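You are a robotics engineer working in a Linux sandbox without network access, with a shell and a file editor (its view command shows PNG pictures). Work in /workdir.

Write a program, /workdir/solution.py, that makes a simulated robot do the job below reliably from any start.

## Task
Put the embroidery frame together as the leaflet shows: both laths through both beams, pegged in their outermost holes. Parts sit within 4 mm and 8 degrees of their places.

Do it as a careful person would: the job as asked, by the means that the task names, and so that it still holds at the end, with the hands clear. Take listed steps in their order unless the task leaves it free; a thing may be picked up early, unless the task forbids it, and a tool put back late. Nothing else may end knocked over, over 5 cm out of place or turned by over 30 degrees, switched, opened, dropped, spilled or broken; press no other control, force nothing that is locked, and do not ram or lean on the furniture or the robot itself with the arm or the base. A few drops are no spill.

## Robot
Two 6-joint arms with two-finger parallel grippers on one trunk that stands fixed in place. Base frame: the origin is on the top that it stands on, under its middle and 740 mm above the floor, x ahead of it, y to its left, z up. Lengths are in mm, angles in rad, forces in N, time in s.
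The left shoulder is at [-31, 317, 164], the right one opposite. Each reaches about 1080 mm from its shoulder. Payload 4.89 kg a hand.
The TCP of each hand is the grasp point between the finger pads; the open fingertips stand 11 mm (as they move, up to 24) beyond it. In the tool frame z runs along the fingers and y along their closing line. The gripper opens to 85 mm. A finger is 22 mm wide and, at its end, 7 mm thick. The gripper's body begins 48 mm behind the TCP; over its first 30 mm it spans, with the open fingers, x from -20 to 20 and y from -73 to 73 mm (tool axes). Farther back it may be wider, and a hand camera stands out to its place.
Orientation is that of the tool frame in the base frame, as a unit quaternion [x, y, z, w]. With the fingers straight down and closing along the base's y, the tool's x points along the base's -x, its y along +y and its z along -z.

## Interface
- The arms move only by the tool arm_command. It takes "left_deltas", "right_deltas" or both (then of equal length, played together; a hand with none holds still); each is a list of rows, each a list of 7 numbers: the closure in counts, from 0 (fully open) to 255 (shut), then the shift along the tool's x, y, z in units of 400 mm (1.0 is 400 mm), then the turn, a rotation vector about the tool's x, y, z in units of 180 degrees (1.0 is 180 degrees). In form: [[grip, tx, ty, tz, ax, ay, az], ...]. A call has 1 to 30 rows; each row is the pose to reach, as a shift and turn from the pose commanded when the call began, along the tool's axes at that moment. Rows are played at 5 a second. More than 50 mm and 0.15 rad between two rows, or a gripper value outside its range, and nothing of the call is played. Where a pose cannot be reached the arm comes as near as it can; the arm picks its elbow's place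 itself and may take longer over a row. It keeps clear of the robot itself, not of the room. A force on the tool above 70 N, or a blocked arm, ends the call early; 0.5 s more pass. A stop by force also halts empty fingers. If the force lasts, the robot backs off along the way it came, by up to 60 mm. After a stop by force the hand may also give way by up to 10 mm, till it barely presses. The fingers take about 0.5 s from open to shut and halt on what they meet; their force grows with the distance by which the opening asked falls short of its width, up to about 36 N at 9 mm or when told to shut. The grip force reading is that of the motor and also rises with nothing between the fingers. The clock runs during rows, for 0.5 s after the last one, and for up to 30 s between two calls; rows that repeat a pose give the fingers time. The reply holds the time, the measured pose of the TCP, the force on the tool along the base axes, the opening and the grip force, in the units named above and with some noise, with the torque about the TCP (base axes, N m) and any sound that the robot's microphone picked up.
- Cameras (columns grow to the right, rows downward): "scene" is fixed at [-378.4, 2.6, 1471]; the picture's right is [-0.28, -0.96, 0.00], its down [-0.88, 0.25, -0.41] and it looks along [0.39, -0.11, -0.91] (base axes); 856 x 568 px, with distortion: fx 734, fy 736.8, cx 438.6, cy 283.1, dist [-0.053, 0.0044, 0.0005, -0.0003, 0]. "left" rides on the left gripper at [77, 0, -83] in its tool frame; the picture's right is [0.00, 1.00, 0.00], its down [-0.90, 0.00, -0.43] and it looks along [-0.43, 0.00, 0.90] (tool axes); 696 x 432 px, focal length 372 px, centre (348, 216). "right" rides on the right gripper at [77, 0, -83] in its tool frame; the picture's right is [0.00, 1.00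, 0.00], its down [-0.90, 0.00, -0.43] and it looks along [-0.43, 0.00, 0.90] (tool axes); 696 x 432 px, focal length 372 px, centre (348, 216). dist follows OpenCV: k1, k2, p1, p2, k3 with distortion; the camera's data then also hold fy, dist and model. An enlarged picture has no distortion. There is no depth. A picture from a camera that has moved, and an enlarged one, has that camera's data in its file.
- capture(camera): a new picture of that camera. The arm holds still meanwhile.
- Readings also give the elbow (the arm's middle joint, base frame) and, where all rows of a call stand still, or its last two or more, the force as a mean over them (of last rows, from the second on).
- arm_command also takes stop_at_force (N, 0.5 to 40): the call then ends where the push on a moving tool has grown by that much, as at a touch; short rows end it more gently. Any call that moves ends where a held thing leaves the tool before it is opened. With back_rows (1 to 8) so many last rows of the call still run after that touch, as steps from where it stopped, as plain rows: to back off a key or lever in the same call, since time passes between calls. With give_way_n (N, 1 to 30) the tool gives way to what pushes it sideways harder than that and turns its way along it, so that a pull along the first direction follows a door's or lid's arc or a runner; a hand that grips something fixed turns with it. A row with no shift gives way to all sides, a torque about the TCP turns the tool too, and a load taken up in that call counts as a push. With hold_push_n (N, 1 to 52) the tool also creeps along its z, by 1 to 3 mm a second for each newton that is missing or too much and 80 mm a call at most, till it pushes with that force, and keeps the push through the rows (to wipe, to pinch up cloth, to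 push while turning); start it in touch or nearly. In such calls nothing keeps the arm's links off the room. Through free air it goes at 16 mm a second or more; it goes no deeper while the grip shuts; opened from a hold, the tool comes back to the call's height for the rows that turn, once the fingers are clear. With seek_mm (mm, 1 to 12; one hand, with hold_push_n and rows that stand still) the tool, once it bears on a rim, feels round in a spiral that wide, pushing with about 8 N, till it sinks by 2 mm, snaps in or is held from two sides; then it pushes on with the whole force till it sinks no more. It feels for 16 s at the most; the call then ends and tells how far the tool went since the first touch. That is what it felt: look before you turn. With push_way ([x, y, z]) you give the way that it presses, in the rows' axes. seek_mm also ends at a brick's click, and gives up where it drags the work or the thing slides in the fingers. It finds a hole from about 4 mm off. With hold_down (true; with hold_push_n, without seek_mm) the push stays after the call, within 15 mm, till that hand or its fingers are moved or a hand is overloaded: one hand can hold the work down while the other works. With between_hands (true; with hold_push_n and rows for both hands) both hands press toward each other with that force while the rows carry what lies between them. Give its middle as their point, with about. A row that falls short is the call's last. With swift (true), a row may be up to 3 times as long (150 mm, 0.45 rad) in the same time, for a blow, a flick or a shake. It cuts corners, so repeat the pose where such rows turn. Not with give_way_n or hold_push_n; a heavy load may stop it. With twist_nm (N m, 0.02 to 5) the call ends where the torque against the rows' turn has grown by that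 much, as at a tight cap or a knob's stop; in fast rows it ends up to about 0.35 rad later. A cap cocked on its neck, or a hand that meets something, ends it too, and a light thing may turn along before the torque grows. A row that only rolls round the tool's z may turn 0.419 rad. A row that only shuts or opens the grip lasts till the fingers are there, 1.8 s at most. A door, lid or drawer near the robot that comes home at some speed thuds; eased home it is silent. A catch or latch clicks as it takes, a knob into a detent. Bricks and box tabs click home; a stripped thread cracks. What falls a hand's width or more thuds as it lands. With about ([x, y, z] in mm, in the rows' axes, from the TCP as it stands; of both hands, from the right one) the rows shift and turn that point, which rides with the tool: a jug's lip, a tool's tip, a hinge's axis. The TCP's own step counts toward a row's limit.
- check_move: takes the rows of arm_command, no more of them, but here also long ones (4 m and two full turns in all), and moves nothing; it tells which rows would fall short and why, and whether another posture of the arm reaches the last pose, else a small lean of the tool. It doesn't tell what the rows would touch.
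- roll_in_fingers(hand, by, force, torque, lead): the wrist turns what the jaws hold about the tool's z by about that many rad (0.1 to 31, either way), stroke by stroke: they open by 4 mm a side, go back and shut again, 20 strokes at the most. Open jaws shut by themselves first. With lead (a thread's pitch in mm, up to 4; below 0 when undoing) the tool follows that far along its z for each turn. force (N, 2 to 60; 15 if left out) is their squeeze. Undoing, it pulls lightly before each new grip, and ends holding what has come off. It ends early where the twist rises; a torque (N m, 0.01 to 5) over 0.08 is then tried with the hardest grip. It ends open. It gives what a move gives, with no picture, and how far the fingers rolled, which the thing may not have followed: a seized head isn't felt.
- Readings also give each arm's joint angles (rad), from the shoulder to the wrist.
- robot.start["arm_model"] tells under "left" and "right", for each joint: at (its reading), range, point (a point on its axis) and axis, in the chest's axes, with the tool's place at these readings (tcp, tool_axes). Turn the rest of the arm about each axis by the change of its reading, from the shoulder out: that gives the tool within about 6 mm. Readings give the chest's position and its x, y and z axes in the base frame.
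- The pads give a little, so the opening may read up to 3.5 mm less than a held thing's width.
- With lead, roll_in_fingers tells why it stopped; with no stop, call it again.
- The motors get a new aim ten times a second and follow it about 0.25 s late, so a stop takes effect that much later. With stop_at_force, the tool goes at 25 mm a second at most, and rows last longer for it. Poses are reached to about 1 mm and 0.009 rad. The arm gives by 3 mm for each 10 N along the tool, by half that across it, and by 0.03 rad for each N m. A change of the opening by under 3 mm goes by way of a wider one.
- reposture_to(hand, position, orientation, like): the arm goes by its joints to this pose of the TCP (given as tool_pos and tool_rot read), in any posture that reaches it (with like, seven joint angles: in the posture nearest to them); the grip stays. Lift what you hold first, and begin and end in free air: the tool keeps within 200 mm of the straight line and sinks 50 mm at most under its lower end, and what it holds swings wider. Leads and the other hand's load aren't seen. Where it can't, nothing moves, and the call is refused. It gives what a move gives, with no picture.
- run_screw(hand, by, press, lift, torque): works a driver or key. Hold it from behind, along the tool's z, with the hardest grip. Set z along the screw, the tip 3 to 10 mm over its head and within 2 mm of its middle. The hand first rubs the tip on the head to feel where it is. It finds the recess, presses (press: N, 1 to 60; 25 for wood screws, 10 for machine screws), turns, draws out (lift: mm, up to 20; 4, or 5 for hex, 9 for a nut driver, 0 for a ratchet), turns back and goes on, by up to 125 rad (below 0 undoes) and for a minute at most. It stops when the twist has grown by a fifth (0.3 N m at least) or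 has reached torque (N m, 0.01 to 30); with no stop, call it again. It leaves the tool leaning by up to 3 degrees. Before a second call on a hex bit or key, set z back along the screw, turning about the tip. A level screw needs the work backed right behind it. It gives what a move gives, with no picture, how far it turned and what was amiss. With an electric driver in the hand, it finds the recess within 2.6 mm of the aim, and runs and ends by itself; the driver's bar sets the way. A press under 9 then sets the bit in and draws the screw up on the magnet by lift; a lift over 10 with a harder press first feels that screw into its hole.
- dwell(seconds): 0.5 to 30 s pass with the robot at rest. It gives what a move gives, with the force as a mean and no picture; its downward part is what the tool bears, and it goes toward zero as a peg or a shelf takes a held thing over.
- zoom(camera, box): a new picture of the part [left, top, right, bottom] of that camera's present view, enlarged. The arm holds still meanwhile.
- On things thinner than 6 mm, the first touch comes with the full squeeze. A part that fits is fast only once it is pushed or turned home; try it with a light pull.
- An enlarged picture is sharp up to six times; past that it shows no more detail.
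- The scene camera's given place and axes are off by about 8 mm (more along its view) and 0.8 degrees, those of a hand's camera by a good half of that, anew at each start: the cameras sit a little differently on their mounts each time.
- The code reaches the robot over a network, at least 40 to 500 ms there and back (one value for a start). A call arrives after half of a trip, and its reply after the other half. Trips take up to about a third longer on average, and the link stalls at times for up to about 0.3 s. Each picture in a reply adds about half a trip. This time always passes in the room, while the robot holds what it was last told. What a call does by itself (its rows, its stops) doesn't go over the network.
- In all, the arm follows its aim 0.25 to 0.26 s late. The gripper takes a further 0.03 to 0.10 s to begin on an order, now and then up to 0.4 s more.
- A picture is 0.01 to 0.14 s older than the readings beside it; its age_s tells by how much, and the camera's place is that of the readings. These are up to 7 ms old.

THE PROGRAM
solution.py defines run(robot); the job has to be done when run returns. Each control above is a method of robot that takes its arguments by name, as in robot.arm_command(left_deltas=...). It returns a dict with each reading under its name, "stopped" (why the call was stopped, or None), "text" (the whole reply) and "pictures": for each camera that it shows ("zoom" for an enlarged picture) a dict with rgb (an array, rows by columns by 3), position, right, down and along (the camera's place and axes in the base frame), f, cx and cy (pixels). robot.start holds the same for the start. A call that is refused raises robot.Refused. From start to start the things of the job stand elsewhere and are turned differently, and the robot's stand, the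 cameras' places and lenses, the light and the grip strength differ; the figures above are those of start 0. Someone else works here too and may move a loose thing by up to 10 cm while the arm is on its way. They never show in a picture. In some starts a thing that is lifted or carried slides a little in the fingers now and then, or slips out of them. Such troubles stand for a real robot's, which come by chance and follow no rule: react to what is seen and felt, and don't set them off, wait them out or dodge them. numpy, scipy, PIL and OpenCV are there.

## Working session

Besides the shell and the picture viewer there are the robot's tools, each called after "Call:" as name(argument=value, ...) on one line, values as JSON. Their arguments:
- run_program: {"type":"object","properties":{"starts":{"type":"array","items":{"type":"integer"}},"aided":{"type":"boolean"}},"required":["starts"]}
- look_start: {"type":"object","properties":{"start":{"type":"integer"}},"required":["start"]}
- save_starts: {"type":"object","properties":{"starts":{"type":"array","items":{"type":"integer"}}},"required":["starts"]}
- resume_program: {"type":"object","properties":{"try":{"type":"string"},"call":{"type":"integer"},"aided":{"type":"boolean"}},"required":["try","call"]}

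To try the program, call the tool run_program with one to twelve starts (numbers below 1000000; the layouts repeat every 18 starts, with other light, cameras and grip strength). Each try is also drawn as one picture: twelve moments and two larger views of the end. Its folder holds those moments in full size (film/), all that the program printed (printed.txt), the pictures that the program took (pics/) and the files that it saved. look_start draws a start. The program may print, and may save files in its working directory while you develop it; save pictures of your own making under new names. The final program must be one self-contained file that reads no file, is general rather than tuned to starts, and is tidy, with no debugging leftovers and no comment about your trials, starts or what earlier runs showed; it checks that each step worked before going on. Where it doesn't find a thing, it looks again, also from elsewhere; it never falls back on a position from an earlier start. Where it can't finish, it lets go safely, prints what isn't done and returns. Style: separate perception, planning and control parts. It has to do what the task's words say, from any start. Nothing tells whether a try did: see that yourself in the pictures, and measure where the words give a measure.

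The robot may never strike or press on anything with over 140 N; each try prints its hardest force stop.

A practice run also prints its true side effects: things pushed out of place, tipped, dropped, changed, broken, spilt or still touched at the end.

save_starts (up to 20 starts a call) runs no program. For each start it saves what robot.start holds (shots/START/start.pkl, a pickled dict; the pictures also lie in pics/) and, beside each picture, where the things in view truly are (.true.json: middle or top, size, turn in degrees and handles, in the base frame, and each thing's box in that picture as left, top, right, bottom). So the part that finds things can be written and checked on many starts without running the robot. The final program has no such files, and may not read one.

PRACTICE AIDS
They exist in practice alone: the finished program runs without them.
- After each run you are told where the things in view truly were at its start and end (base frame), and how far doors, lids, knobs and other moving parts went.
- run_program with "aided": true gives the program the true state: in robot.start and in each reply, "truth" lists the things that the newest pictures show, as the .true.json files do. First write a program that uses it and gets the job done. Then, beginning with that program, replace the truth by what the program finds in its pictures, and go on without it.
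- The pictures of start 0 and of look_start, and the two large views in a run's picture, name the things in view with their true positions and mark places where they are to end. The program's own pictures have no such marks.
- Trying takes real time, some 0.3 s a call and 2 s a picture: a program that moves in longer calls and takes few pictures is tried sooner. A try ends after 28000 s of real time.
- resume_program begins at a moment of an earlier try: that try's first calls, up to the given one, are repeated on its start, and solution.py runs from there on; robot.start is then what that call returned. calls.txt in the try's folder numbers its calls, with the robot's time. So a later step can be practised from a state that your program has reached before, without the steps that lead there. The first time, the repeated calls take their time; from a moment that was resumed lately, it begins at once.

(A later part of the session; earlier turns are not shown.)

```bash
cd /workdir && cat src/e_job.py
```

```text
class Assembly:
    """The job, step by step. Each step looks first, acts, and checks what came of it."""

    TRIES = 10

    def __init__(self, robot):
        self.robot = robot
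        self.left, self.right = Hand(robot, "left"), Hand(robot, "right")
        self.left_parked = True
        self.block = None
        self.beams = None
        self.pair = None
        self.misses = 0

    # Looking

    def views(self, poses):
        """Pictures from those of the poses that the right hand gets to."""
        self.right.set_gap(85)
        for pose in poses:
            try:
                self.right.go(pose)
            except Trouble:
                continue
            yield self.right.look()

    def search(self, poses, finder, what):
        """What the finder gives from the first of these poses where it finds anything."""
        for view in self.views(poses):
            found = finder(view)
            if found:
                return found
            log('NOT FOUND', what, fp(self.right.pose))
        raise Trouble(f"cannot find {what}")

    def ready_arms(self):
        """Takes the left arm out of the way and brings the right hand over the table."""
        for hand, way in ((self.left, LEFT_WAY_FROM_START + LEFT_WAY_OUT), (self.right, RIGHT_WAY_IN)):
            hand.travel(raised(hand.aim, way[0][2] - hand.aim[2]), *way)

    def bring_left(self):
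        self.right.go(RIGHT_ASIDE)
        if self.left_parked:
            self.left_parked = False
            self.left.travel(*LEFT_WAY_OUT[1::-1], LEFT_READY)

    def park_left(self):
        if not self.left_parked:
            self.right.go(RIGHT_ASIDE)
            self.left.leave(85)
            self.left.travel(LEFT_READY, *LEFT_WAY_OUT)
            self.left_parked = True

    def survey(self):
        """Calibrates the right hand's camera on the parts, and finds the block that holds the pegs."""
        views = list(self.views(SURVEY))
        if calibrate(views, TABLE) > 0.6 and calibrate(views + list(self.views(BEAM_VIEWS + LATH_VIEWS)), TABLE) > 0.6:
            raise Trouble("the hand camera's pictures do not agree with each other")
        self.block = self.search(PEG_VIEWS, lambda view: find_block(view, BOARD_SIDE), "the four pegs")
        log('cal', self.right.camera.mount, 'block', fb(self.block), tr('peg'))

    def find_both_beams(self):
        """The nearer and the farther beam, as seen from the right."""
        def both(view):
            beams = [beam.facing(0) for beam in find_beams(view, TABLE)]
            return len(beams) == 2 and sorted(beams, key=lambda beam: beam.centre[1])

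        close = [view_pose(middle_of(*self.beams).centre + [48, 0], BEAM_HEIGHT, 245, 0, 25)] if self.beams else []
        self.beams = self.search(close + BEAM_VIEWS, both, "both beams")
        log('beams', *map(fb, self.beams), 'rel', self.beams[0].local(self.beams[1].centre), tr('beam'))
        return self.beams

    # The beams

    def slide_beam(self, beam, other, *goals):
        """Takes a beam and slides it over the table by way of the goals."""
        hand = self.right
        grip, *_ = hand.first_in_reach([grip, carried(grip, beam, goals[-1])] for grip in beam_grips(beam, other))
        hand.approach(grip, 41, within=1.5)
        hand.take(BEAM_WIDTH)
        held, start = measure_beam(hand.look(), beam) or beam, hand.pose
        log('held', fb(held), fb(beam))
        for goal in goals:
            if not hand.shift(carried(start, held, goal) - hand.pose, limit=15):
                raise Trouble("the beam does not slide")
        hand.settle(carried(start, held, goals[-1]), 0.5, 2)
        hand.leave(40)

    def push(self, spot, way, gap, length):
        """Pushes along the table with the edges of both fingers, from just before the spot."""
        hand = self.right
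        start = grasp_pose(spot - (FINGER_WIDTH / 2 + 6) * way, 5, np.arctan2(-way[1], -way[0]), 0, gap)
        hand.approach(start, gap, within=2)
        hand.shift((6 + length) * way, limit=8)
        back = moved(hand.aim, -5 * way)
        hand.travel(back, raised(back, 45), step=20)

    def pair_beams(self):
        """Lays the beams side by side with their ends flush, so that their slots line up."""
        for _ in range(12):
            near, far = self.find_both_beams()
            (along, across), pair = near.local(far.centre), middle_of(near, far)
            askew = abs(far.angle - near.angle)
            if abs(along) > 20 or across > 76 or askew > 0.12:
                if lies_at(near, PAIRING_PLACE, 12):
                    self.slide_beam(far, near, near.shifted(0, 62))
                else:
                    self.slide_beam(near, far, PAIRING_PLACE)
            elif across > BEAM_WIDTH + 0.8 or askew > 0.006:
                self.push(far.point(0, BEAM_WIDTH / 2), -near.across, 85, across - BEAM_WIDTH + 4)
            elif abs(along) > 0.7:
                self.push(pair.point(BEAM_LENGTH / 2 + abs(along) / 2), -pair.along, 25, abs(along) + 4)
            else:
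                self.pair = pair
                return
        raise Trouble("the beams do not come to lie side by side")

    def grip_pair(self, station, lean):
        """Takes both beams in the left hand, that far from their middle."""
        hand = self.left
        grip = grasp_pose(self.pair.point(station), 4, self.pair.angle, np.radians(lean), 2 * BEAM_WIDTH)
        self.bring_left()
        hand.set_gap(85)
        if hand.off(grip) > 5:
            hand.approach(grip, 85, within=1.5, height=60)
        hand.take(2 * BEAM_WIDTH)

    def slide_pair(self, goal):
        """Has the left hand slide both beams there, with whatever is in them."""
        if not lies_at(self.pair, goal, 5):
            self.grip_pair(*SLIDING_HOLD)
            if not self.left.shift(carried(self.left.pose, self.pair, goal) - self.left.pose, step=12, limit=20):
                raise Trouble("the beams do not slide")
            self.pair, self.beams = goal, beams_of(goal)

    def sight_pair(self, threading):
        """Measures the held beams by the ends at which the lath goes in."""
        station = threading.side * SLOT_OFFSET

        def both(view):
            beams = [measure_beam(view, beam) for beam in beams_of(self.pair)]
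            return all(beams) and [by_its_hole(view, beam, station) for beam in beams]

        end, yaw = self.pair.point(station, -20), np.degrees(self.pair.angle) - 90
        poses = [view_pose(end, BEAM_HEIGHT, away, yaw, lean) for away, lean in ((190, 45), (230, 50), (200, 38))]
        near, far = self.search(poses, both, "the ends of the beams")
        log('sight', fb(near), fb(far), tr('beam'))
        self.pair = middle_of(near, far)
        if abs(near.local(far.centre)[0]) > 1.4:
            raise Trouble("the slots of the beams do not line up")

    # The laths

    def return_lath(self, lath, threading, place):
        """Picks up a lath that lies astray and lays it on the board again."""
        hand = self.right
        self.misses += 1
        grip, *way, _ = hand.first_in_reach(ways_to_rack(lath, threading, place, self.misses - 1))
        log('return lath', lath, fp(grip), tr('lath'))
        hand.approach(grip, 32, short=lath_grip_leeway(lath, grip))
        hand.take(LATH_WIDTH)
        hand.travel(way[0], step=10)
        hand.travel(*way[1:], step=25)
        hand.set_down()
        self.misses = 0

    def gather_laths(self, number):
        """Sees to it that the laths still to be fitted lie on the board; gives the depth of one that is started."""
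        threading, places = THREADINGS[number], rack_places(self.block)
        for _ in range(4):
            racked = []
            for view in self.views(LATH_VIEWS):
                racked += [k for k, place in enumerate(places) if any(
                    lies_on(lath, place) for lath in locate_laths(view, BOARD_SIDE))]
                if len(set(racked)) >= len(places) - number:
                    return None
            pair = middle_of(*self.find_both_beams())

            def others(view):
                return [lath for lath in locate_laths(view, TABLE) if not any(lies_on(lath, p) for p in places)
                        and all(done.depth_of(pair, lath) is None for done in THREADINGS[:number])]

            lath = max(self.search(LATH_OVERVIEWS, others, "a lath"), key=lambda lath: lath.behind(LATH_LENGTH / 2)[2])
            if threading.depth_of(pair, lath) is not None:
                return threading.depth_of(pair, lath)
            self.return_lath(lath, threading, places[max(set(range(len(places))) - set(racked))])
        raise Trouble("the laths do not come to lie on the board")

    def take_lath(self, threading):
        hand = self.right
        laths = self.search(LATH_VIEWS, lambda view: find_laths(view, LATH_TOP_ON_BOARD, BOARD_SIDE), "a lath")
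        lath = Rod.of(min(laths, key=lambda lath: lath.centre[1]).facing(0))
        hand.approach(lath_grip(lath, threading.reach, threading.lean), 32)
        hand.take(LATH_WIDTH)
        grasp = Grasp.of(hand.pose, lath.tip)
        hand.travel(raised(hand.aim, LATH_CARRY_TOP - LATH_TOP_ON_BOARD), step=15)
        return self.check_lath(grasp)

    def check_lath(self, grasp):
        """How the lath sits in the fingers now."""
        hand = self.right
        hand.check_hold(LATH_WIDTH)
        seen = locate_lath(hand.look(), grasp.lath_at(hand.pose))
        if seen is None:
            raise Trouble("the lath does not show between the fingers")
        log('track', seen.tip - grasp.tip_at(hand.pose), np.degrees(seen.rise - grasp.lath_at(hand.pose).rise).round(2))
        return Grasp.of(hand.pose, seen.tip, seen.rise)

    def depth_of(self, grasp):
        """How far the tip of the held lath is in its slot."""
        return self.pair.local(grasp.tip_at(self.right.pose))[1] + BEAM_WIDTH

    def feed(self, grasp, depth, step=5.0, limit=10.0):
        """Moves the held lath along its slot to that depth; gives False if it met something."""
        return self.right.shift(self.pair.across * (depth - self.depth_of(grasp)), step, limit)

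    def thread_lath(self, threading):
        """Brings a lath from the board and starts it through both beams; gives how deep it is."""
        hand = self.right
        grasp = self.take_lath(threading)
        before = threading.lath_in(self.pair, -5)
        way = [*threading.carry_places(), before.lifted_to(LATH_CARRY_TOP), before.lifted_to(SLOT_Z + 16)]
        hand.travel(*map(grasp.pose_for_lath, way), step=25)
        for lift in (0.3, 1.5, -0.9, 2.7, -2.1):
            grasp = self.check_lath(grasp)
            ready = grasp.pose_for_lath(before.lifted_to(SLOT_Z + LATH_THICKNESS / 2 + lift))
            hand.shift(ready - hand.pose, limit=5)
            hand.settle(ready, 0.4)
            entered = self.feed(grasp, 12, 3, 4) and self.feed(grasp, min(threading.stroke, THREADED_DEPTH), 5, 8)
            log('enter', lift, entered, self.depth_of(grasp), grasp.tip_at(hand.pose)[2], hand.force)
            if entered:
                depth = self.depth_of(grasp)
                hand.leave(32, 40)
                return depth
            self.feed(grasp, -5)
        raise Trouble("the lath does not go into its slot")

    def sight_lath(self, threading, depth):
        """The lath that is about so deep in its slot."""
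        def by_holes(view):
            outside = LATH_HOLES[LATH_HOLES + LATH_LENGTH / 2 > depth + 8]
            guesses = (threading.lath_in(self.pair, depth + more) for more in (0, 4, -4, 8, -8, 12, -12))
            return next(filter(None, (measure_lath(view, guess, outside) for guess in guesses)), None)

        spot, yaw = self.pair.point(threading.side * SLOT_OFFSET, -85), np.degrees(self.pair.angle) - 90
        poses = [view_pose(spot, LATH_TOP_IN_SLOT, away, yaw, lean) for away, lean in ((170, 25), (200, 15), (230, 25))]
        return self.search(poses, by_holes, "the lath in its slot")

    def set_lath(self, threading, depth, within):
        """Slides the lath until its outermost hole lies under the hole of the far beam."""
        hand = self.right
        for _ in range(5):
            lath = self.sight_lath(threading, depth)
            tip = lath.point(-LATH_LENGTH / 2)
            depth = self.pair.local(tip)[1] + BEAM_WIDTH
            log('depth', depth, fb(lath), tr('lath'))
            if abs(THREADED_DEPTH - depth) < within:
                return
            stroke, sag = min(THREADED_DEPTH - depth, 45), sag_in_slot(depth)
            _, grip, _ = hand.first_in_reach(lath_strokes(lath, depth, stroke, threading.lean))
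            hand.approach(grip, 32, height=60)
            hand.take(LATH_WIDTH)
            grasp = Grasp.of(hand.pose, at_height(tip, SLOT_Z - 0.4 + sag * depth), sag * np.cos(grip[YAW] - lath.angle))
            log('grip', fp(grip))
            hand.shift(grasp.pose_for(at_height(tip, SLOT_Z), hand.pose[YAW]) - hand.pose)
            if self.feed(grasp, depth + stroke):
                self.feed(grasp, depth + stroke)
            depth = self.depth_of(grasp)
            log('stroke', depth, hand.force)
            hand.leave(32, 40)
        raise Trouble("the lath does not come to its depth")

    def fit_lath(self, number):
        threading, depth = THREADINGS[number], None
        if self.pair is None:
            depth = self.gather_laths(number)
            self.pair_beams()
        self.slide_pair(threading.place)
        self.grip_pair(*threading.hold)
        self.sight_pair(threading)
        self.set_lath(threading, depth or self.thread_lath(threading), 0.9)

    # The pegs

    def clear_for_pegs(self):
        """Slides the work to where the frame has room, and takes the left hand away."""
        if self.pair is None:
            self.pair_beams()
        self.slide_pair(PEGGING_PLACE)
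        self.park_left()

    def draw_aside(self, beam, by):
        """Slides a beam that has no room for a finger beside it, with the fingertips pressed on its top."""
        hand = self.right
        if abs(hand.touch(grasp_pose(beam.centre, BEAM_HEIGHT, beam.angle, 0, 0), 3)) > 3:
            raise Trouble("the beam is not where it was")
        hand.drag(by * beam.across, 14)
        log('dragged', hand.force, fp(hand.pose))
        hand.rise(50)

    def spread(self, within):
        """Slides the near beam along the laths to their outermost holes, square to the far one."""
        for _ in range(10):
            near, far = self.find_both_beams()
            goal, apart = far.shifted(0, -2 * OUTER_HOLE), -far.local(near.centre)[1]
            if (np.abs(offsets_at_slots(near, goal)) < [1.8, within]).all():
                return
            if apart < BEAM_WIDTH + 20:
                way = 1 if far.centre[1] < FAR_BEAM_PLACE.centre[1] else -1
                self.draw_aside(far if way > 0 else near, way * (BEAM_WIDTH + 27 - apart))
            elif apart < 150 and not lies_at(far, FAR_BEAM_PLACE, 6) and FAR_BEAM_PLACE.local(near.centre)[1] > -192:
                self.slide_beam(far, near, FAR_BEAM_PLACE)
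            else:
                self.slide_beam(near, far, far.shifted(0, -apart), goal)
        raise Trouble("the near beam does not come to the outermost holes")

    def line_up(self, number):
        """Sees to it that a lath's outermost hole lies under the hole that gets this peg."""
        if number < len(THREADINGS):
            self.pair = self.find_both_beams()[1].shifted(0, -BEAM_WIDTH / 2)
            self.set_lath(THREADINGS[number], THREADED_DEPTH, 1.3)
        else:
            self.spread(1.0)

    def pegs_in_block(self, wanted):
        """The pegs that stand in the block, by the number of their hole."""
        pegs = {}
        for view in self.views(PEG_VIEWS):
            for peg in find_pegs(view, BLOCK_TOP, BOARD_SIDE):
                apart = np.linalg.norm(self.block.point(PEG_PLACES) - peg, axis=1)
                if apart.min() < 4:
                    pegs.setdefault(int(apart.argmin()), peg)
            log('pegs', pegs, tr('peg'))
            if len(pegs) >= wanted:
                break
        return pegs

    def put_peg(self, grasp, hole, floor, yaw):
        """Carries the held peg to a hole on that level and sets it in; gives False if it does not go in."""
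        hand = self.right
        hand.check_hold(2 * PEG_RADIUS)
        hand.travel(*peg_route(hand.aim, grasp.pose_for(at_height(hole + 22 * unit(yaw), floor + 16), yaw)), step=30)
        hand.check_hold(2 * PEG_RADIUS)
        seen = measure_hole(hand.look(), hole, floor) if grasp.lean > 0 else None
        log('hole', seen, hole, 'tip', grasp.tip_at(hand.pose), tr('peg'))
        hole = hole if seen is None else seen
        for aside in (0, 2, -2, 4, -4):
            ready = grasp.pose_for(at_height(hole + aside * unit(yaw), floor + 10), yaw)
            hand.travel(ready, step=15)
            hand.settle(ready, 0.4, 4)
            hand.shift([0, 0, -38], step=2.5, limit=7)
            hand.check_hold(2 * PEG_RADIUS)
            log('   in', grasp.tip_at(hand.pose) - at_height(hole, floor - PEG_SHAFT), hand.force)
            if grasp.tip_at(hand.pose)[2] < floor - 13:
                hand.leave(30, 40)
                return True
            hand.shift([0, 0, ready[2] - hand.pose[2]], step=5)
        return False

    def press_peg(self, number):
        """Presses on the place of a peg's head; gives whether a peg is home there."""
        hand, yaw = self.right, np.radians(THREADINGS[number % 2].peg_yaw)
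        proud = hand.touch(pressing_pose(peg_holes(self.beams)[number], BEAM_HEIGHT + PEG_HEAD, yaw, PEG_LEAN), 8)
        log('proud', proud, hand.force, tr('peg'))
        hand.rise(40)
        return abs(proud) < 2.5

    def find_fallen_peg(self, known):
        """A peg that is none of those whose heads are known."""
        for view in self.views(OVERVIEWS):
            for place, _ in brass_spots(view, PEG_RADIUS, PEG_GROUND, known):
                poses = islice(filter(self.right.can_reach, views_round(place)), 3)
                peg = locate_peg([view, *self.views(poses)], place, known)
                log('fallen', place, peg, tr('peg'))
                if peg:
                    return peg
        raise Trouble("cannot find the missing peg")

    def return_peg(self, peg, hole):
        """Sets a fallen peg in that hole of the block, or else lays it so that this can be done next."""
        hand = self.right
        if lies_ready(peg):
            peg = laid_flat(peg)
            opening, grips = 25, [peg_grip(peg, peg.heading + np.pi, 50)]
        else:
            opening, grips = fallen_peg_grips(peg, self.misses)
        self.misses += 1
        grip, = hand.first_in_reach([grip] for grip in grips)
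        hand.approach(grip, opening, short=4)
        hand.set_gap(0)
        log('gripped', hand.gap, fp(grip))
        if not 8 < hand.gap < opening - 3:
            raise Trouble("the fingers missed the peg")
        self.misses = 0
        if lies_ready(peg) or stands_upright(peg):
            grasp = peg_grasp(hand.pose, peg)
            hand.shift([0, 0, 40], step=8)
            if not self.put_peg(grasp, hole, BLOCK_TOP, np.sign(grasp.lean + 0.2) * np.pi / 2):
                hand.go(np.array([*OPEN_PLACE, *hand.aim[2:]]))
        else:
            hand.go(laying_pose(grip, peg), step=25)
        hand.set_down()

    def fit_peg(self, number):
        hand, wanted = self.right, len(PEG_PLACES) - number
        self.line_up(number)
        pegs = self.pegs_in_block(wanted)
        if len(pegs) < wanted and self.press_peg(number):
            return
        for _ in range(5):
            if len(pegs) >= wanted:
                break
            free = max(set(range(len(PEG_PLACES))) - set(pegs))
            known = heads_of(pegs.values(), BLOCK_TOP) + heads_of(peg_holes(self.beams)[:number], BEAM_HEIGHT)
            self.return_peg(self.find_fallen_peg(known), self.block.point(PEG_PLACES[free]))
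            pegs = self.pegs_in_block(wanted)
        else:
            raise Trouble("a peg does not come back to the block")

        place = pegs[max(pegs)]
        peg = Rod(at_height(place, BLOCK_TOP - PEG_SHAFT), -UP)
        hand.approach(peg_grip(peg, np.pi / 2, np.degrees(PEG_LEAN)), 30)
        hand.take(2 * PEG_RADIUS)
        grasp = peg_grasp(hand.pose, peg)
        hand.shift([0, 0, 32], step=6)
        yaw = np.radians(THREADINGS[number % 2].peg_yaw)
        if not self.put_peg(grasp, peg_holes(self.beams)[number], BEAM_HEIGHT, yaw):
            self.put_peg(grasp, place, BLOCK_TOP, np.pi / 2)
            raise Trouble("the peg does not go into the frame")
        if not self.press_peg(number):
            raise Trouble("the peg is not home")

    def check_frame(self):
        """Squares the frame, and looks whether a peg stands in each of its corners."""
        self.spread(2.5)
        unseen = peg_holes(self.beams)
        for view in self.views([self.right.aim, *BEAM_VIEWS]):
            log('corners', [measure_peg(view, hole, BEAM_HEIGHT) for hole in unseen], unseen)
            unseen = [hole for hole in unseen if measure_peg(view, hole, BEAM_HEIGHT) is None]
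            if not unseen:
                return
        raise Trouble(f"{len(unseen)} of the pegs do not show in their holes")

    # The whole

    def let_go(self):
        """Sets down whatever is held and takes both hands off the work."""
        self.pair = None
        self.right.set_down()
        self.right.set_gap(85)
        self.park_left()

    def attempt(self, step, *arguments):
        """Does a step; after any trouble it lets go and begins the step anew. Gives whether it worked."""
        for number in range(self.TRIES):
            try:
                if number:
                    self.let_go()
                step(*arguments)
                return True
            except (Trouble, self.robot.Refused) as trouble:
                print(f"Trouble: {trouble}")
                log('TROUBLE', tr('beam'), tr('lath'), tr('peg'))
                if limit(): return False
        return False

    def work(self, first=0):
        steps = [("readying the arms", self.ready_arms), ("finding the parts", self.survey)]
        steps += [(f"lath {k + 1}", self.fit_lath, k) for k in range(len(THREADINGS))]
        steps += [("making room for the frame", self.clear_for_pegs)]
        steps += [(f"peg {k + 1}", self.fit_peg, k) for k in range(len(PEG_PLACES))]
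        steps += [("the last check", self.check_frame)]
        steps = steps[first:]
        while steps and (mark(10 - len(steps), self) or self.attempt(*steps[0][1:])):
            steps.pop(0)
        self.attempt(self.let_go)
        print("Not done: " + ", ".join(step[0] for step in steps) if steps else "The frame is put together.")


def run(robot):
    robot = spy(robot)
    Assembly(robot).work()
```

```bash
cd /workdir && cat dev/dbg.py dev/watch.py dev/col2.py dev/r.py dev/x.py dev/c2.py dev/ed.py dev/mont.py dev/map.py; ls runs | tail -30
```

```text
import pickle,time
np.set_printoptions(precision=2,suppress=True,linewidth=220)
class Spy:
    def __init__(s,r): s._r=r; s.start=r.start; s.Refused=r.Refused; s.n=0; s.truth=None; s.t=0; s.pics=[]
    def __getattr__(s,k):
        f=getattr(s._r,k)
        def g(**kw):
            o=f(**kw); s.n+=1; s.t=o.get('t',s.t)
            if 'truth' in o: s.truth=o['truth']
            if 'thud' in o['text'] or 'sound' in o['text'] or 'heard' in o['text']: log('SOUND',[l for l in o['text'].split('\n') if 'thud' in l or 'sound' in l or 'heard' in l])
            return o
        return g
SPY=[None]
def spy(robot):
    SPY[0]=Spy(robot); return SPY[0]
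def log(*a): print('#%d %.0fs'%(SPY[0].n,SPY[0].t),*a)
def fb(b): return None if b is None else '(%.2f %.2f %.2fd z%.1f)'%(*b.centre,np.degrees(b.angle),b.top)
def fp(p): return '[%.2f %.2f %.2f | %.2f %.2f %.2f]'%(*p[:3],*np.degrees(p[3:]))
def tr(name):
    T=SPY[0].truth or []
    T=T['things'] if isinstance(T,dict) else T
    return ' '.join('<%.0f %.0f %.0f y%.0f t%.0f>'%(*t['centre'],t['yaw'],t['tilt']) for t in T if name in t['name'] and 'board' not in t['name'])
def plain(v):
    if isinstance(v,np.ndarray): return ('A',v.tolist())
    if isinstance(v,(Bar,Rod,Grasp,Camera,Hand)): return (type(v).__name__,{k:plain(x) for k,x in vars(v).items() if k not in('robot','reading')})
    if isinstance(v,(list,tuple)): return ('L',[plain(x) for x in v])
    if isinstance(v,dict): return ('D',[(plain(k),plain(x)) for k,x in v.items()])
    if isinstance(v,(np.floating,np.integer)): return v.item()
    return v if v is None or isinstance(v,(int,float,str,bool)) else None
def rich(v,robot):
    if not isinstance(v,tuple): return v
    k,x=v
    if k=='A': return np.array(x)
    if k=='L': return [rich(e,robot) for e in x]
    if k=='D': return {(tuple(rich(a,robot)) if isinstance(a,tuple) else a):rich(b,robot) for a,b in x}
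    o=object.__new__(globals()[k]); vars(o).update({n:rich(e,robot) for n,e in x.items()})
    if k=='Hand': o.robot,o.reading=robot,robot.start
    return o
def mark(name,job):
    log('MARK',name); open('marks.txt','a').write(repr((SPY[0].n,name,{k:plain(v) for k,v in vars(job).items() if k!='robot'}))+'\n')
def restore(robot,state):
    robot=spy(robot); robot.n=state[0]; job=Assembly(robot); vars(job).update({k:rich(v,robot) for k,v in state[2].items()}); return job
def chk(H,p):
    try: t=H.robot.check_move(**H.rows([p]))['text']
    except H.robot.Refused as e: t='REFUSED '+str(e)
    return t
def ok(H,p):
    t=chk(H,p); return 'Y' if 'every row is in reach' in t else 'b' if "robot's body" in t else 'o' if 'other arm' in t else '?'

BUDGET=[5]
def limit():
    BUDGET[0]-=1; return BUDGET[0]<0

_old=Spy.__getattr__
LEAF=[None]
def _new(s,k):
    g=_old(s,k)
    if k!='arm_command': return g
    def h(**kw):
        o=g(**kw)
        rows=list(kw.get('left_deltas') or kw.get('right_deltas'))
        if np.abs(np.array(rows)[:,1:4]).max()*400>40:
            T=s._r.capture(camera='scene').get('truth'); T=T['things'] if isinstance(T,dict) else T
            L=[(t['centre'],t['yaw'],t['tilt']) for t in T if 'leaflet' in t['name']]
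            if L and L!=LEAF[0]:
                log('LEAFLET',L,list(kw)[0],o['left_tool_pos'],o['right_tool_pos']); LEAF[0]=L
        return o
    return h
Spy.__getattr__=_new

def things(name):
    T=SPY[0].truth; T=T['things'] if isinstance(T,dict) else T
    return [t for t in T if t['name']==name]
def run(robot):
    robot=spy(robot); job=Assembly(robot); R=job.right; job.survey()
    rng=np.random.default_rng(int(abs(robot.start['left_contact_force'][0]*1000+robot.start['right_contact_force'][1]*100+R.camera.mount[0]*1e4)))
    D=[]
    def snap(tag,pose=None):
        if pose is not None:
            try: R.go(pose)
            except Trouble: log('no',tag); return
        pic=robot.capture(camera='right')['pictures']['right']
        D.append((tag,pic,R.pose,robot.truth))
    def drop(poses,frac,step):
        rows=path_through([R.aim,*poses],step); k=max(2,int(frac*len(rows))); rows=rows[:k+3]
        r=R.rows(rows)
        for x in r[k:]: x[0]=150
        R.reading=robot.arm_command(right_deltas=r[-30:] if len(r)<=30 else r[:30]); R.aim=R.pose; R.grip=150
        log('dropped at',fp(rows[k-1]),R.reading['stopped'])
        R.set_gap(85); R.shift([0,0,40],step=20); robot.dwell(seconds=2)
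    over=[view_pose([x,y],0,310,0,25) for x,y in ((150,-170),(160,10),(150,180))]
    try:
        for p in PEG_VIEWS: snap('pegview',pose_at(*p))
        pegs=sorted([np.array(t['centre'][:2]) for t in things('brass peg')],key=lambda p:-p[0])
        for th,end in zip(THREADINGS,(pose_at(192,-40,0,-90,30),pose_at(60,80,0,-80,28))):
            job.take_lath(th); R.travel(raised(R.aim,35),step=15); z=R.aim[2]
            drop([pose_at(x,y,z,yaw,th.lean) for x,y,yaw in th.way_round]+[raised(end,z)],rng.uniform(0.15,0.9),25)
            for p in over[:2]: snap('lath',p)
            log('laths',tr('lath'))
        for peg in pegs[:3]:
            grip = grasp_pose(peg + [0, -4], 36, np.pi / 2, np.radians(30), 15)
            R.set_gap(30); R.go(raised(grip, 25)); snap('peghover'); R.lower_to(grip, 25); R.take(15); snap('pegheld')
            R.shift([0,0,32],step=6); snap('peglifted'); z=R.aim[2]
            drop([pose_at(160,-120,z,70,30),pose_at(170,60,z,10,30),pose_at(150,200,z,-30,30)],rng.uniform(0.05,0.95),25)
            for p in over: snap('peg',p)
            log('pegs',tr('peg'))
    except Trouble as e: log('TROUBLE',e)
    pickle.dump((R.camera.mount,R.camera.cast,R.camera.from_tool,D),open('col2.pkl','wb'))
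def run(robot): restore(robot,STATE).work(STATE[1])
def drag(job,beam,by,yaw,gap,force,off=0):
    hand=job.right
    press=grasp_pose(beam.point(0,off),BEAM_HEIGHT,beam.angle+yaw,0,gap)
    hand.touch(press,gap,3)
    hand.play([hand.aim]*6+path_through([hand.aim,moved(hand.aim,by*beam.across)],3),hold_push_n=force)
    f=hand.force; hand.aim[:3]=hand.pose[:3]; hand.rise(50); return f
def run(robot):
    global log
    job=restore(robot,STATE); R=job.right; say=log; log=lambda *a:None
    near,far=job.find_both_beams()
    for k in range(3):
      for yaw,gap,force,by in ((-np.pi/2,70,16,32),(0,0,14,26)):
        f=drag(job,far,by,yaw,gap,force)
        n,fa=job.find_both_beams()
        say('gap',gap,'near',near.local(n.centre),'%.1f'%np.degrees(n.angle-near.angle),'far',far.local(fa.centre),'%.1f'%np.degrees(fa.angle-far.angle),'room %.1f'%(n.local(fa.centre)[1]-32),f,fb(n))
        room=n.local(fa.centre)[1]-32
        drag(job,Bar(fa.centre,n.angle),-room-max(2,n.centre[1]-232),-np.pi/2,70,16)
        near,far=job.find_both_beams()
        say('    closed',fb(near),fb(far))
import pickle,numpy as np,cv2,glob
from PIL import Image
exec(''.join(open('/workdir/src/'+f).read() for f in ('a_head.py','b_perception.py','c_planning.py')))
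np.set_printoptions(precision=2,suppress=True,linewidth=200)
def log(*a): print("   ",*a,end=" ")
STARTS=[20,21,24,26,28,31,33,35]
def data(s,tag=None,run='035',name='col2'):
    m,c,ft,D=pickle.load(open(f'/workdir/runs/{run}_start{s}/{name}.pkl','rb'))
    cam=object.__new__(Camera); cam.mount,cam.cast,cam.from_tool=m,c,ft
    out=[]
    for t,pic,pose,T in D:
        if tag is None or t==tag:
            T=T['things'] if isinstance(T,dict) else T
            v=View(pic,cam,pose[:3]); v.rgb=np.asarray(pic['rgb']); v.T=T; v.tool=pose; out.append(v)
    return out
def tr(v,name): return [t for t in v.T if t['name']==name]
def sheet(ims,cols,f='/workdir/dev/m1.png'):
    h,w=ims[0].shape[:2]; M=np.zeros((h*((len(ims)+cols-1)//cols),w*cols,3),np.uint8)
    for k,i in enumerate(ims): M[k//cols*h:k//cols*h+h,k%cols*w:k%cols*w+w]=i if i.ndim==3 else i[...,None]
    Image.fromarray(M).save(f)
def crop(v,p,r=22,n=110,ch=None):
    c=v.project(np.array(p,float)); s=v.pixels_per_mm(np.array(p,float))*r
    g=np.stack(np.meshgrid(np.linspace(-s,s,n),np.linspace(-s,s,n)),-1)+c
    return cv2.remap(v.rgb if ch is None else np.clip(ch,0,255).astype(np.uint8),g[...,0].astype(np.float32),g[...,1].astype(np.float32),cv2.INTER_CUBIC)
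A,B,C,D,E='src/a_head.py','src/b_perception.py','src/c_planning.py','src/d_control.py','src/e_job.py'
def sub(f,a,b,n=1):
    s=open(f).read(); assert a in s,(f,a); assert n!=1 or s.count(a)==1,('ambiguous',a); open(f,'w').write(s.replace(a,b))
def func(f,name,text):
    """replace a whole def"""
    import re
    s=open(f).read(); m=re.search(r'^( *)def %s\(.*?(?=^\1(?:def |class |@|# )|^\S|\Z)'%name if False else r'^( *)def %s\('%name,s,re.M); assert m,name
    ind=len(m.group(1)); lines=s[m.start():].split('\n'); k=1
    while k<len(lines) and (not lines[k].strip() or len(lines[k])-len(lines[k].lstrip())>ind): k+=1
    while not lines[k-1].strip(): k-=1
    open(f,'w').write(s[:m.start()]+text.strip('\n')+'\n'+'\n'.join(lines[k:]))
import sys
from PIL import Image, ImageDraw
out=sys.argv[1]; cols=int(sys.argv[2]); fs=sys.argv[3:]
ims=[Image.open(f).convert('RGB') for f in fs]
w=max(i.width for i in ims); h=max(i.height for i in ims)
M=Image.new('RGB',(w*cols,h*((len(ims)+cols-1)//cols)))
for k,(i,f) in enumerate(zip(ims,fs)):
    ImageDraw.Draw(i).text((3,3),f.split('/')[-1],fill=(255,0,255))
    M.paste(i,((k%cols)*w,(k//cols)*h))
if M.width>1900: M=M.resize((1900,M.height*1900//M.width))
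M.save(out)
import json,glob,numpy as np,cv2
S=1.6
im=np.full((int(800*S),int(1100*S),3),255,np.uint8)
def P(x,y): return (int((550-y)*S),int((650-x)*S))
def rect(c,size,yaw,col):
    a=np.radians(yaw); u=np.array([np.cos(a),np.sin(a)]); v=np.array([-u[1],u[0]])
    pts=[np.array(c[:2])+i*u*size[0]/2+j*v*size[1]/2 for i,j in((1,1),(1,-1),(-1,-1),(-1,1))]
    cv2.polylines(im,[np.array([P(*p) for p in pts])],True,col,1)
for x in range(-100,601,50):
    cv2.line(im,P(x,550),P(x,-550),(235,235,235)); cv2.putText(im,str(x),P(x,548),0,.5,(0,0,0))
for y in range(-500,501,50):
    cv2.line(im,P(650,y),P(-150,y),(235,235,235)); cv2.putText(im,str(y),P(-140,y),0,.5,(0,0,0))
for s in range(18):
    seen=set()
    for f in glob.glob(f'shots/{s}/pics/*.true.json'):
        for t in json.load(open(f))['things']:
            col={'frame beam':(40,40,160),'frame lath':(0,160,220),'frame leaflet':(160,0,0)}.get(t['name'],(0,160,0))
            if 'size' not in t or 'yaw' not in t: print(s,t); continue
            rect(t['centre'],t['size'],t['yaw'],col)
cv2.circle(im,P(0,0),int(47*S),(0,0,0),2)
for y in(420,-420):
    cv2.circle(im,P(60,y),int(75*S),(0,0,0),2);cv2.circle(im,P(60,y),int(245*S),(150,150,150),1)
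cv2.line(im,P(-95,550),P(-95,-550),(0,0,0),2)
cv2.imwrite('dev/map.png',im)
030_start16
031_start16
032_start0
032_start1
032_start2
032_start3
032_start4
032_start5
033_start0
033_start1
034_start1
035_start20
035_start21
035_start24
035_start26
035_start28
035_start31
035_start33
035_start35
036_start0
036_start1
037_start0
038_start0
039_start0
040_start0
041_start0
042_start0
043_start0
044_start0
044_start1
```

View /workdir/start0/pics/000_scene.png

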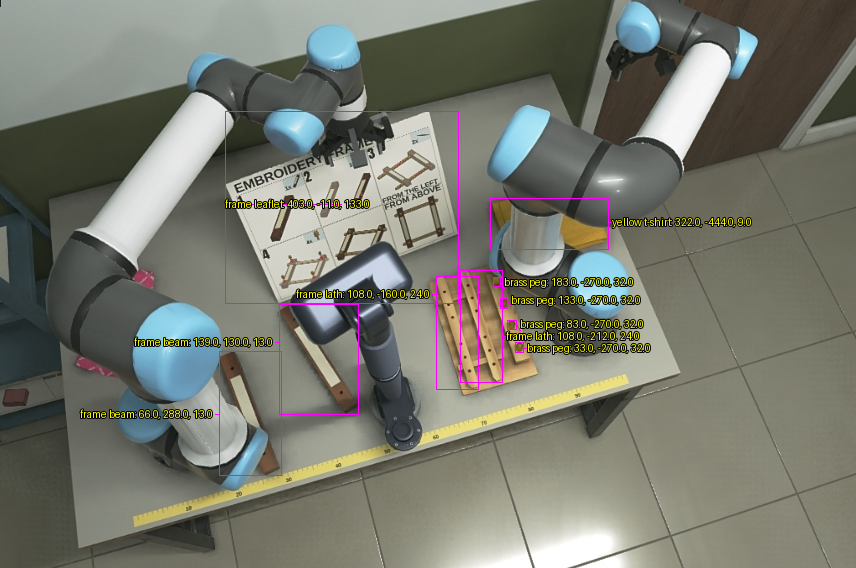

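```bash
cd /workdir && ls pics dev/*.png | head -40; grep -v "^#.*\(LEAFLET\)" runs/044_start0/printed.txt | cut -c1-260 | tail -60
```

```text
dev/leaf.png
dev/m1.png
dev/map.png

pics:
#262 456s hole [ 182.92 -270.05] [ 183.09 -270.16] tip [ 183.88 -246.62   52.04] <33 -270 32 y90 t0> <83 -270 32 y90 t0> <133 -270 32 y90 t0> <184 -247 88 y80 t172>
#268 465s STOP right [183.00 -266.90 73.30 | 90.02 21.84 0.33] for [183.75 -265.75 60.02 | 90.13 21.88 0.13] 3 (right hand): the force on the tool changed by as much as [-0.7  0.2  1.5]
#268 465s    in [ 0.37 -0.07  9.5 ] [-0.7  0.2  1.5]
#274 472s pegs {2: array([ 133.18, -270.41]), 1: array([  82.29, -270.46]), 0: array([  33.43, -270.22])} <33 -270 32 y90 t0> <83 -270 32 y90 t0> <133 -270 32 y90 t0> <183 -272 55 y80 t168>
#276 475s pegs {2: array([ 133.18, -270.41]), 1: array([  82.29, -270.46]), 0: array([  33.43, -270.22]), 3: array([ 183.59, -270.58])} <33 -270 32 y90 t0> <83 -270 32 y90 t0> <133 -270 32 y90 t0> <183 -272 55 y80 t168>
#288 499s hole [232.57 264.44] [233.2  264.32] tip [233.41 243.83  42.38] <33 -270 32 y90 t0> <83 -270 32 y90 t0> <233 245 88 y-103 t168>
#294 509s STOP right [233.00 258.50 54.80 | -89.95 29.66 -0.52] for [230.78 259.24 52.39 | -89.66 29.79 -0.34] 7 (right hand): the force on the tool changed by as much as [-0.3 -0.5  1. ]
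#294 509s    in [ 0.87 -0.24 -0.41] [-0.3 -0.5  1. ]
#300 520s proud -6.9114046100696385 [-0.7 -0.5  0. ] <33 -270 32 y90 t0> <83 -270 32 y90 t0> <233 329 8 y179 t90>
Trouble: the peg is not home
#301 521s TROUBLE <138 232 13 y-90 t0> <138 265 13 y-90 t0> <42 175 12 y179 t1> <234 175 12 y-180 t1> <33 -270 32 y90 t0> <83 -270 32 y90 t0> <233 329 8 y179 t90>
#305 528s beams (137.97 232.28 0.07d z26.0) (138.32 264.36 0.05d z26.0) rel [ 0.39 32.08] <138 232 13 y-90 t0> <138 265 13 y-90 t0>
#307 532s depth 83.44645463313142 (233.56 174.89 -89.66d z16.0) <42 175 12 y179 t1> <234 175 12 y-180 t1>
#309 539s pegs {2: array([ 132.95, -270.12]), 1: array([  83.11, -270.15]), 0: array([  33.29, -270.19])} <33 -270 32 y90 t0> <83 -270 32 y90 t0> <133 -270 32 y90 t0> <233 329 8 y179 t90>
#311 541s pegs {2: array([ 132.95, -270.12]), 1: array([  83.11, -270.15]), 0: array([  33.29, -270.19])} <33 -270 32 y90 t0> <83 -270 32 y90 t0> <133 -270 32 y90 t0> <233 329 8 y179 t90>
#313 544s pegs {2: array([ 132.95, -270.12]), 1: array([  83.11, -270.15]), 0: array([  33.29, -270.19])} <33 -270 32 y90 t0> <83 -270 32 y90 t0> <133 -270 32 y90 t0> <233 329 8 y179 t90>
#318 558s proud -5.711404610069636 [0.2 0.5 0.6] <33 -270 32 y90 t0> <83 -270 32 y90 t0> <133 -270 32 y90 t0> <233 329 8 y179 t90>
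#335 586s STOP right [267.30 296.10 130.90 | -31.20 35.35 -1.92] for [264.25 265.93 84.95 | -60.00 45.00 0.00]  (right hand): the arm was blocked (forearm on something ou [-0.3  0.4 -0.1]
#339 589s peg fit 0.38 3
#339 589s fallen [233.14 319.82] Rod(tip=array([232.4 , 342.02,  31.46]), way=array([-0.01,  0.72,  0.69])) <233 329 8 y179 t90>
#346 602s gripped 14.4 [232.87 317.86 25.49 | -88.89 0.00 0.00]
#348 610s STOP right [169.50 -40.80 32.50 | -89.67 -31.51 0.26] for [170.26 -40.08 14.44 | -89.98 -31.51 0.01] 3 (right hand): the force on the tool changed by as much as [-0.7  0.   0.7]
#353 622s pegs {2: array([ 133.46, -270.05]), 1: array([  82.8 , -270.05]), 0: array([  33.4 , -269.96])} <33 -270 32 y90 t0> <83 -270 32 y90 t0> <133 -270 32 y90 t0> <163 -45 7 y178 t90>
#355 624s pegs {2: array([ 133.46, -270.05]), 1: array([  82.8 , -270.05]), 0: array([  33.4 , -269.96])} <33 -270 32 y90 t0> <83 -270 32 y90 t0> <133 -270 32 y90 t0> <163 -45 7 y178 t90>
#357 626s pegs {2: array([ 133.46, -270.05]), 1: array([  82.8 , -270.05]), 0: array([  33.4 , -269.96])} <33 -270 32 y90 t0> <83 -270 32 y90 t0> <133 -270 32 y90 t0> <163 -45 7 y178 t90>
#368 642s peg fit 0.19 4
#368 642s fallen [162.4  -55.56] Rod(tip=array([162.99, -23.42,   5.4 ]), way=array([ 0.02,  0.99, -0.11])) <33 -270 32 y90 t0> <83 -270 32 y90 t0> <163 -45 7 y178 t90>
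Trouble: the right hand has no way to take the part
#369 642s TROUBLE <138 232 13 y-90 t0> <138 265 13 y-90 t0> <42 175 12 y179 t1> <234 175 12 y-180 t1> <33 -270 32 y90 t0> <83 -270 32 y90 t0> <163 -45 7 y178 t90>
#372 648s beams (137.92 232.17 0.07d z26.0) (138.28 264.20 0.10d z26.0) rel [ 0.4  32.03] <138 232 13 y-90 t0> <138 265 13 y-90 t0>
#374 652s depth 83.91178830972406 (233.52 175.27 -89.67d z16.0) <42 175 12 y179 t1> <234 175 12 y-180 t1>
#376 659s pegs {2: array([ 133.01, -270.17]), 1: array([  83.11, -270.05]), 0: array([  33.16, -270.09])} <33 -270 32 y90 t0> <83 -270 32 y90 t0> <133 -270 32 y90 t0> <163 -45 7 y178 t90>
#378 662s pegs {2: array([ 133.01, -270.17]), 1: array([  83.11, -270.05]), 0: array([  33.16, -270.09])} <33 -270 32 y90 t0> <83 -270 32 y90 t0> <133 -270 32 y90 t0> <163 -45 7 y178 t90>
#380 664s pegs {2: array([ 133.01, -270.17]), 1: array([  83.11, -270.05]), 0: array([  33.16, -270.09])} <33 -270 32 y90 t0> <83 -270 32 y90 t0> <133 -270 32 y90 t0> <163 -45 7 y178 t90>
#384 677s proud -5.711404610069636 [ 0.5  0.2 -0.6] <33 -270 32 y90 t0> <83 -270 32 y90 t0> <133 -270 32 y90 t0> <163 -45 7 y178 t90>
#397 696s peg fit 0.23 4
#397 696s fallen [162.49 -55.45] Rod(tip=array([163.75, -24.26,  13.46]), way=array([0.04, 0.97, 0.22])) <33 -270 32 y90 t0> <83 -270 32 y90 t0> <163 -45 7 y178 t90>
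Trouble: the right hand has no way to take the part
#398 696s TROUBLE <138 232 13 y-90 t0> <138 265 13 y-90 t0> <42 175 12 y179 t1> <234 175 12 y-180 t1> <33 -270 32 y90 t0> <83 -270 32 y90 t0> <163 -45 7 y178 t90>
#401 702s beams (137.99 232.29 0.06d z26.0) (138.38 264.33 0.11d z26.0) rel [ 0.43 32.04] <138 232 13 y-90 t0> <138 265 13 y-90 t0>
#403 706s depth 83.5076232515485 (233.83 175.03 -89.67d z16.0) <42 175 12 y179 t1> <234 175 12 y-180 t1>
#405 713s pegs {2: array([ 133.32, -270.34]), 1: array([  82.96, -270.32]), 0: array([  33.44, -270.28])} <33 -270 32 y90 t0> <83 -270 32 y90 t0> <133 -270 32 y90 t0> <163 -45 7 y178 t90>
#407 715s pegs {2: array([ 133.32, -270.34]), 1: array([  82.96, -270.32]), 0: array([  33.44, -270.28])} <33 -270 32 y90 t0> <83 -270 32 y90 t0> <133 -270 32 y90 t0> <163 -45 7 y178 t90>
#409 717s pegs {2: array([ 133.32, -270.34]), 1: array([  82.96, -270.32]), 0: array([  33.44, -270.28])} <33 -270 32 y90 t0> <83 -270 32 y90 t0> <133 -270 32 y90 t0> <163 -45 7 y178 t90>
#413 731s proud -6.811404610069644 [ 0.5  0.  -0.1] <33 -270 32 y90 t0> <83 -270 32 y90 t0> <133 -270 32 y90 t0> <163 -45 7 y178 t90>
#426 749s peg fit 0.23 4
#426 749s fallen [162.4  -55.87] Rod(tip=array([163.21, -23.34,   4.85]), way=array([ 0.02,  0.99, -0.12])) <33 -270 32 y90 t0> <83 -270 32 y90 t0> <163 -45 7 y178 t90>
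Trouble: the right hand has no way to take the part
#427 749s TROUBLE <138 232 13 y-90 t0> <138 265 13 y-90 t0> <42 175 12 y179 t1> <234 175 12 y-180 t1> <33 -270 32 y90 t0> <83 -270 32 y90 t0> <163 -45 7 y178 t90>
#430 754s beams (137.75 232.27 -0.00d z26.0) (138.18 264.32 0.09d z26.0) rel [ 0.43 32.04] <138 232 13 y-90 t0> <138 265 13 y-90 t0>
#432 759s depth 83.82267928840758 (233.47 175.29 -89.68d z16.0) <42 175 12 y179 t1> <234 175 12 y-180 t1>
#434 766s pegs {2: array([ 133.12, -270.24]), 1: array([  83.28, -270.12]), 0: array([  33.5 , -270.14])} <33 -270 32 y90 t0> <83 -270 32 y90 t0> <133 -270 32 y90 t0> <163 -45 7 y178 t90>
#436 768s pegs {2: array([ 133.12, -270.24]), 1: array([  83.28, -270.12]), 0: array([  33.5 , -270.14])} <33 -270 32 y90 t0> <83 -270 32 y90 t0> <133 -270 32 y90 t0> <163 -45 7 y178 t90>
#438 770s pegs {2: array([ 133.12, -270.24]), 1: array([  83.28, -270.12]), 0: array([  33.5 , -270.14])} <33 -270 32 y90 t0> <83 -270 32 y90 t0> <133 -270 32 y90 t0> <163 -45 7 y178 t90>
#442 783s proud -4.4114046100696385 [ 0.1 -0.1  0.2] <33 -270 32 y90 t0> <83 -270 32 y90 t0> <133 -270 32 y90 t0> <163 -45 7 y178 t90>
#455 802s peg fit 0.19 4
#455 802s fallen [162.21 -55.52] Rod(tip=array([163.08, -23.69,   2.79]), way=array([ 0.01,  0.98, -0.19])) <33 -270 32 y90 t0> <83 -270 32 y90 t0> <163 -45 7 y178 t90>
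Trouble: the right hand has no way to take the part
#456 802s TROUBLE <138 232 13 y-90 t0> <138 265 13 y-90 t0> <42 175 12 y179 t1> <234 175 12 y-180 t1> <33 -270 32 y90 t0> <83 -270 32 y90 t0> <163 -45 7 y178 t90>
Not done: peg 1, peg 2, peg 3, peg 4, the last check
```

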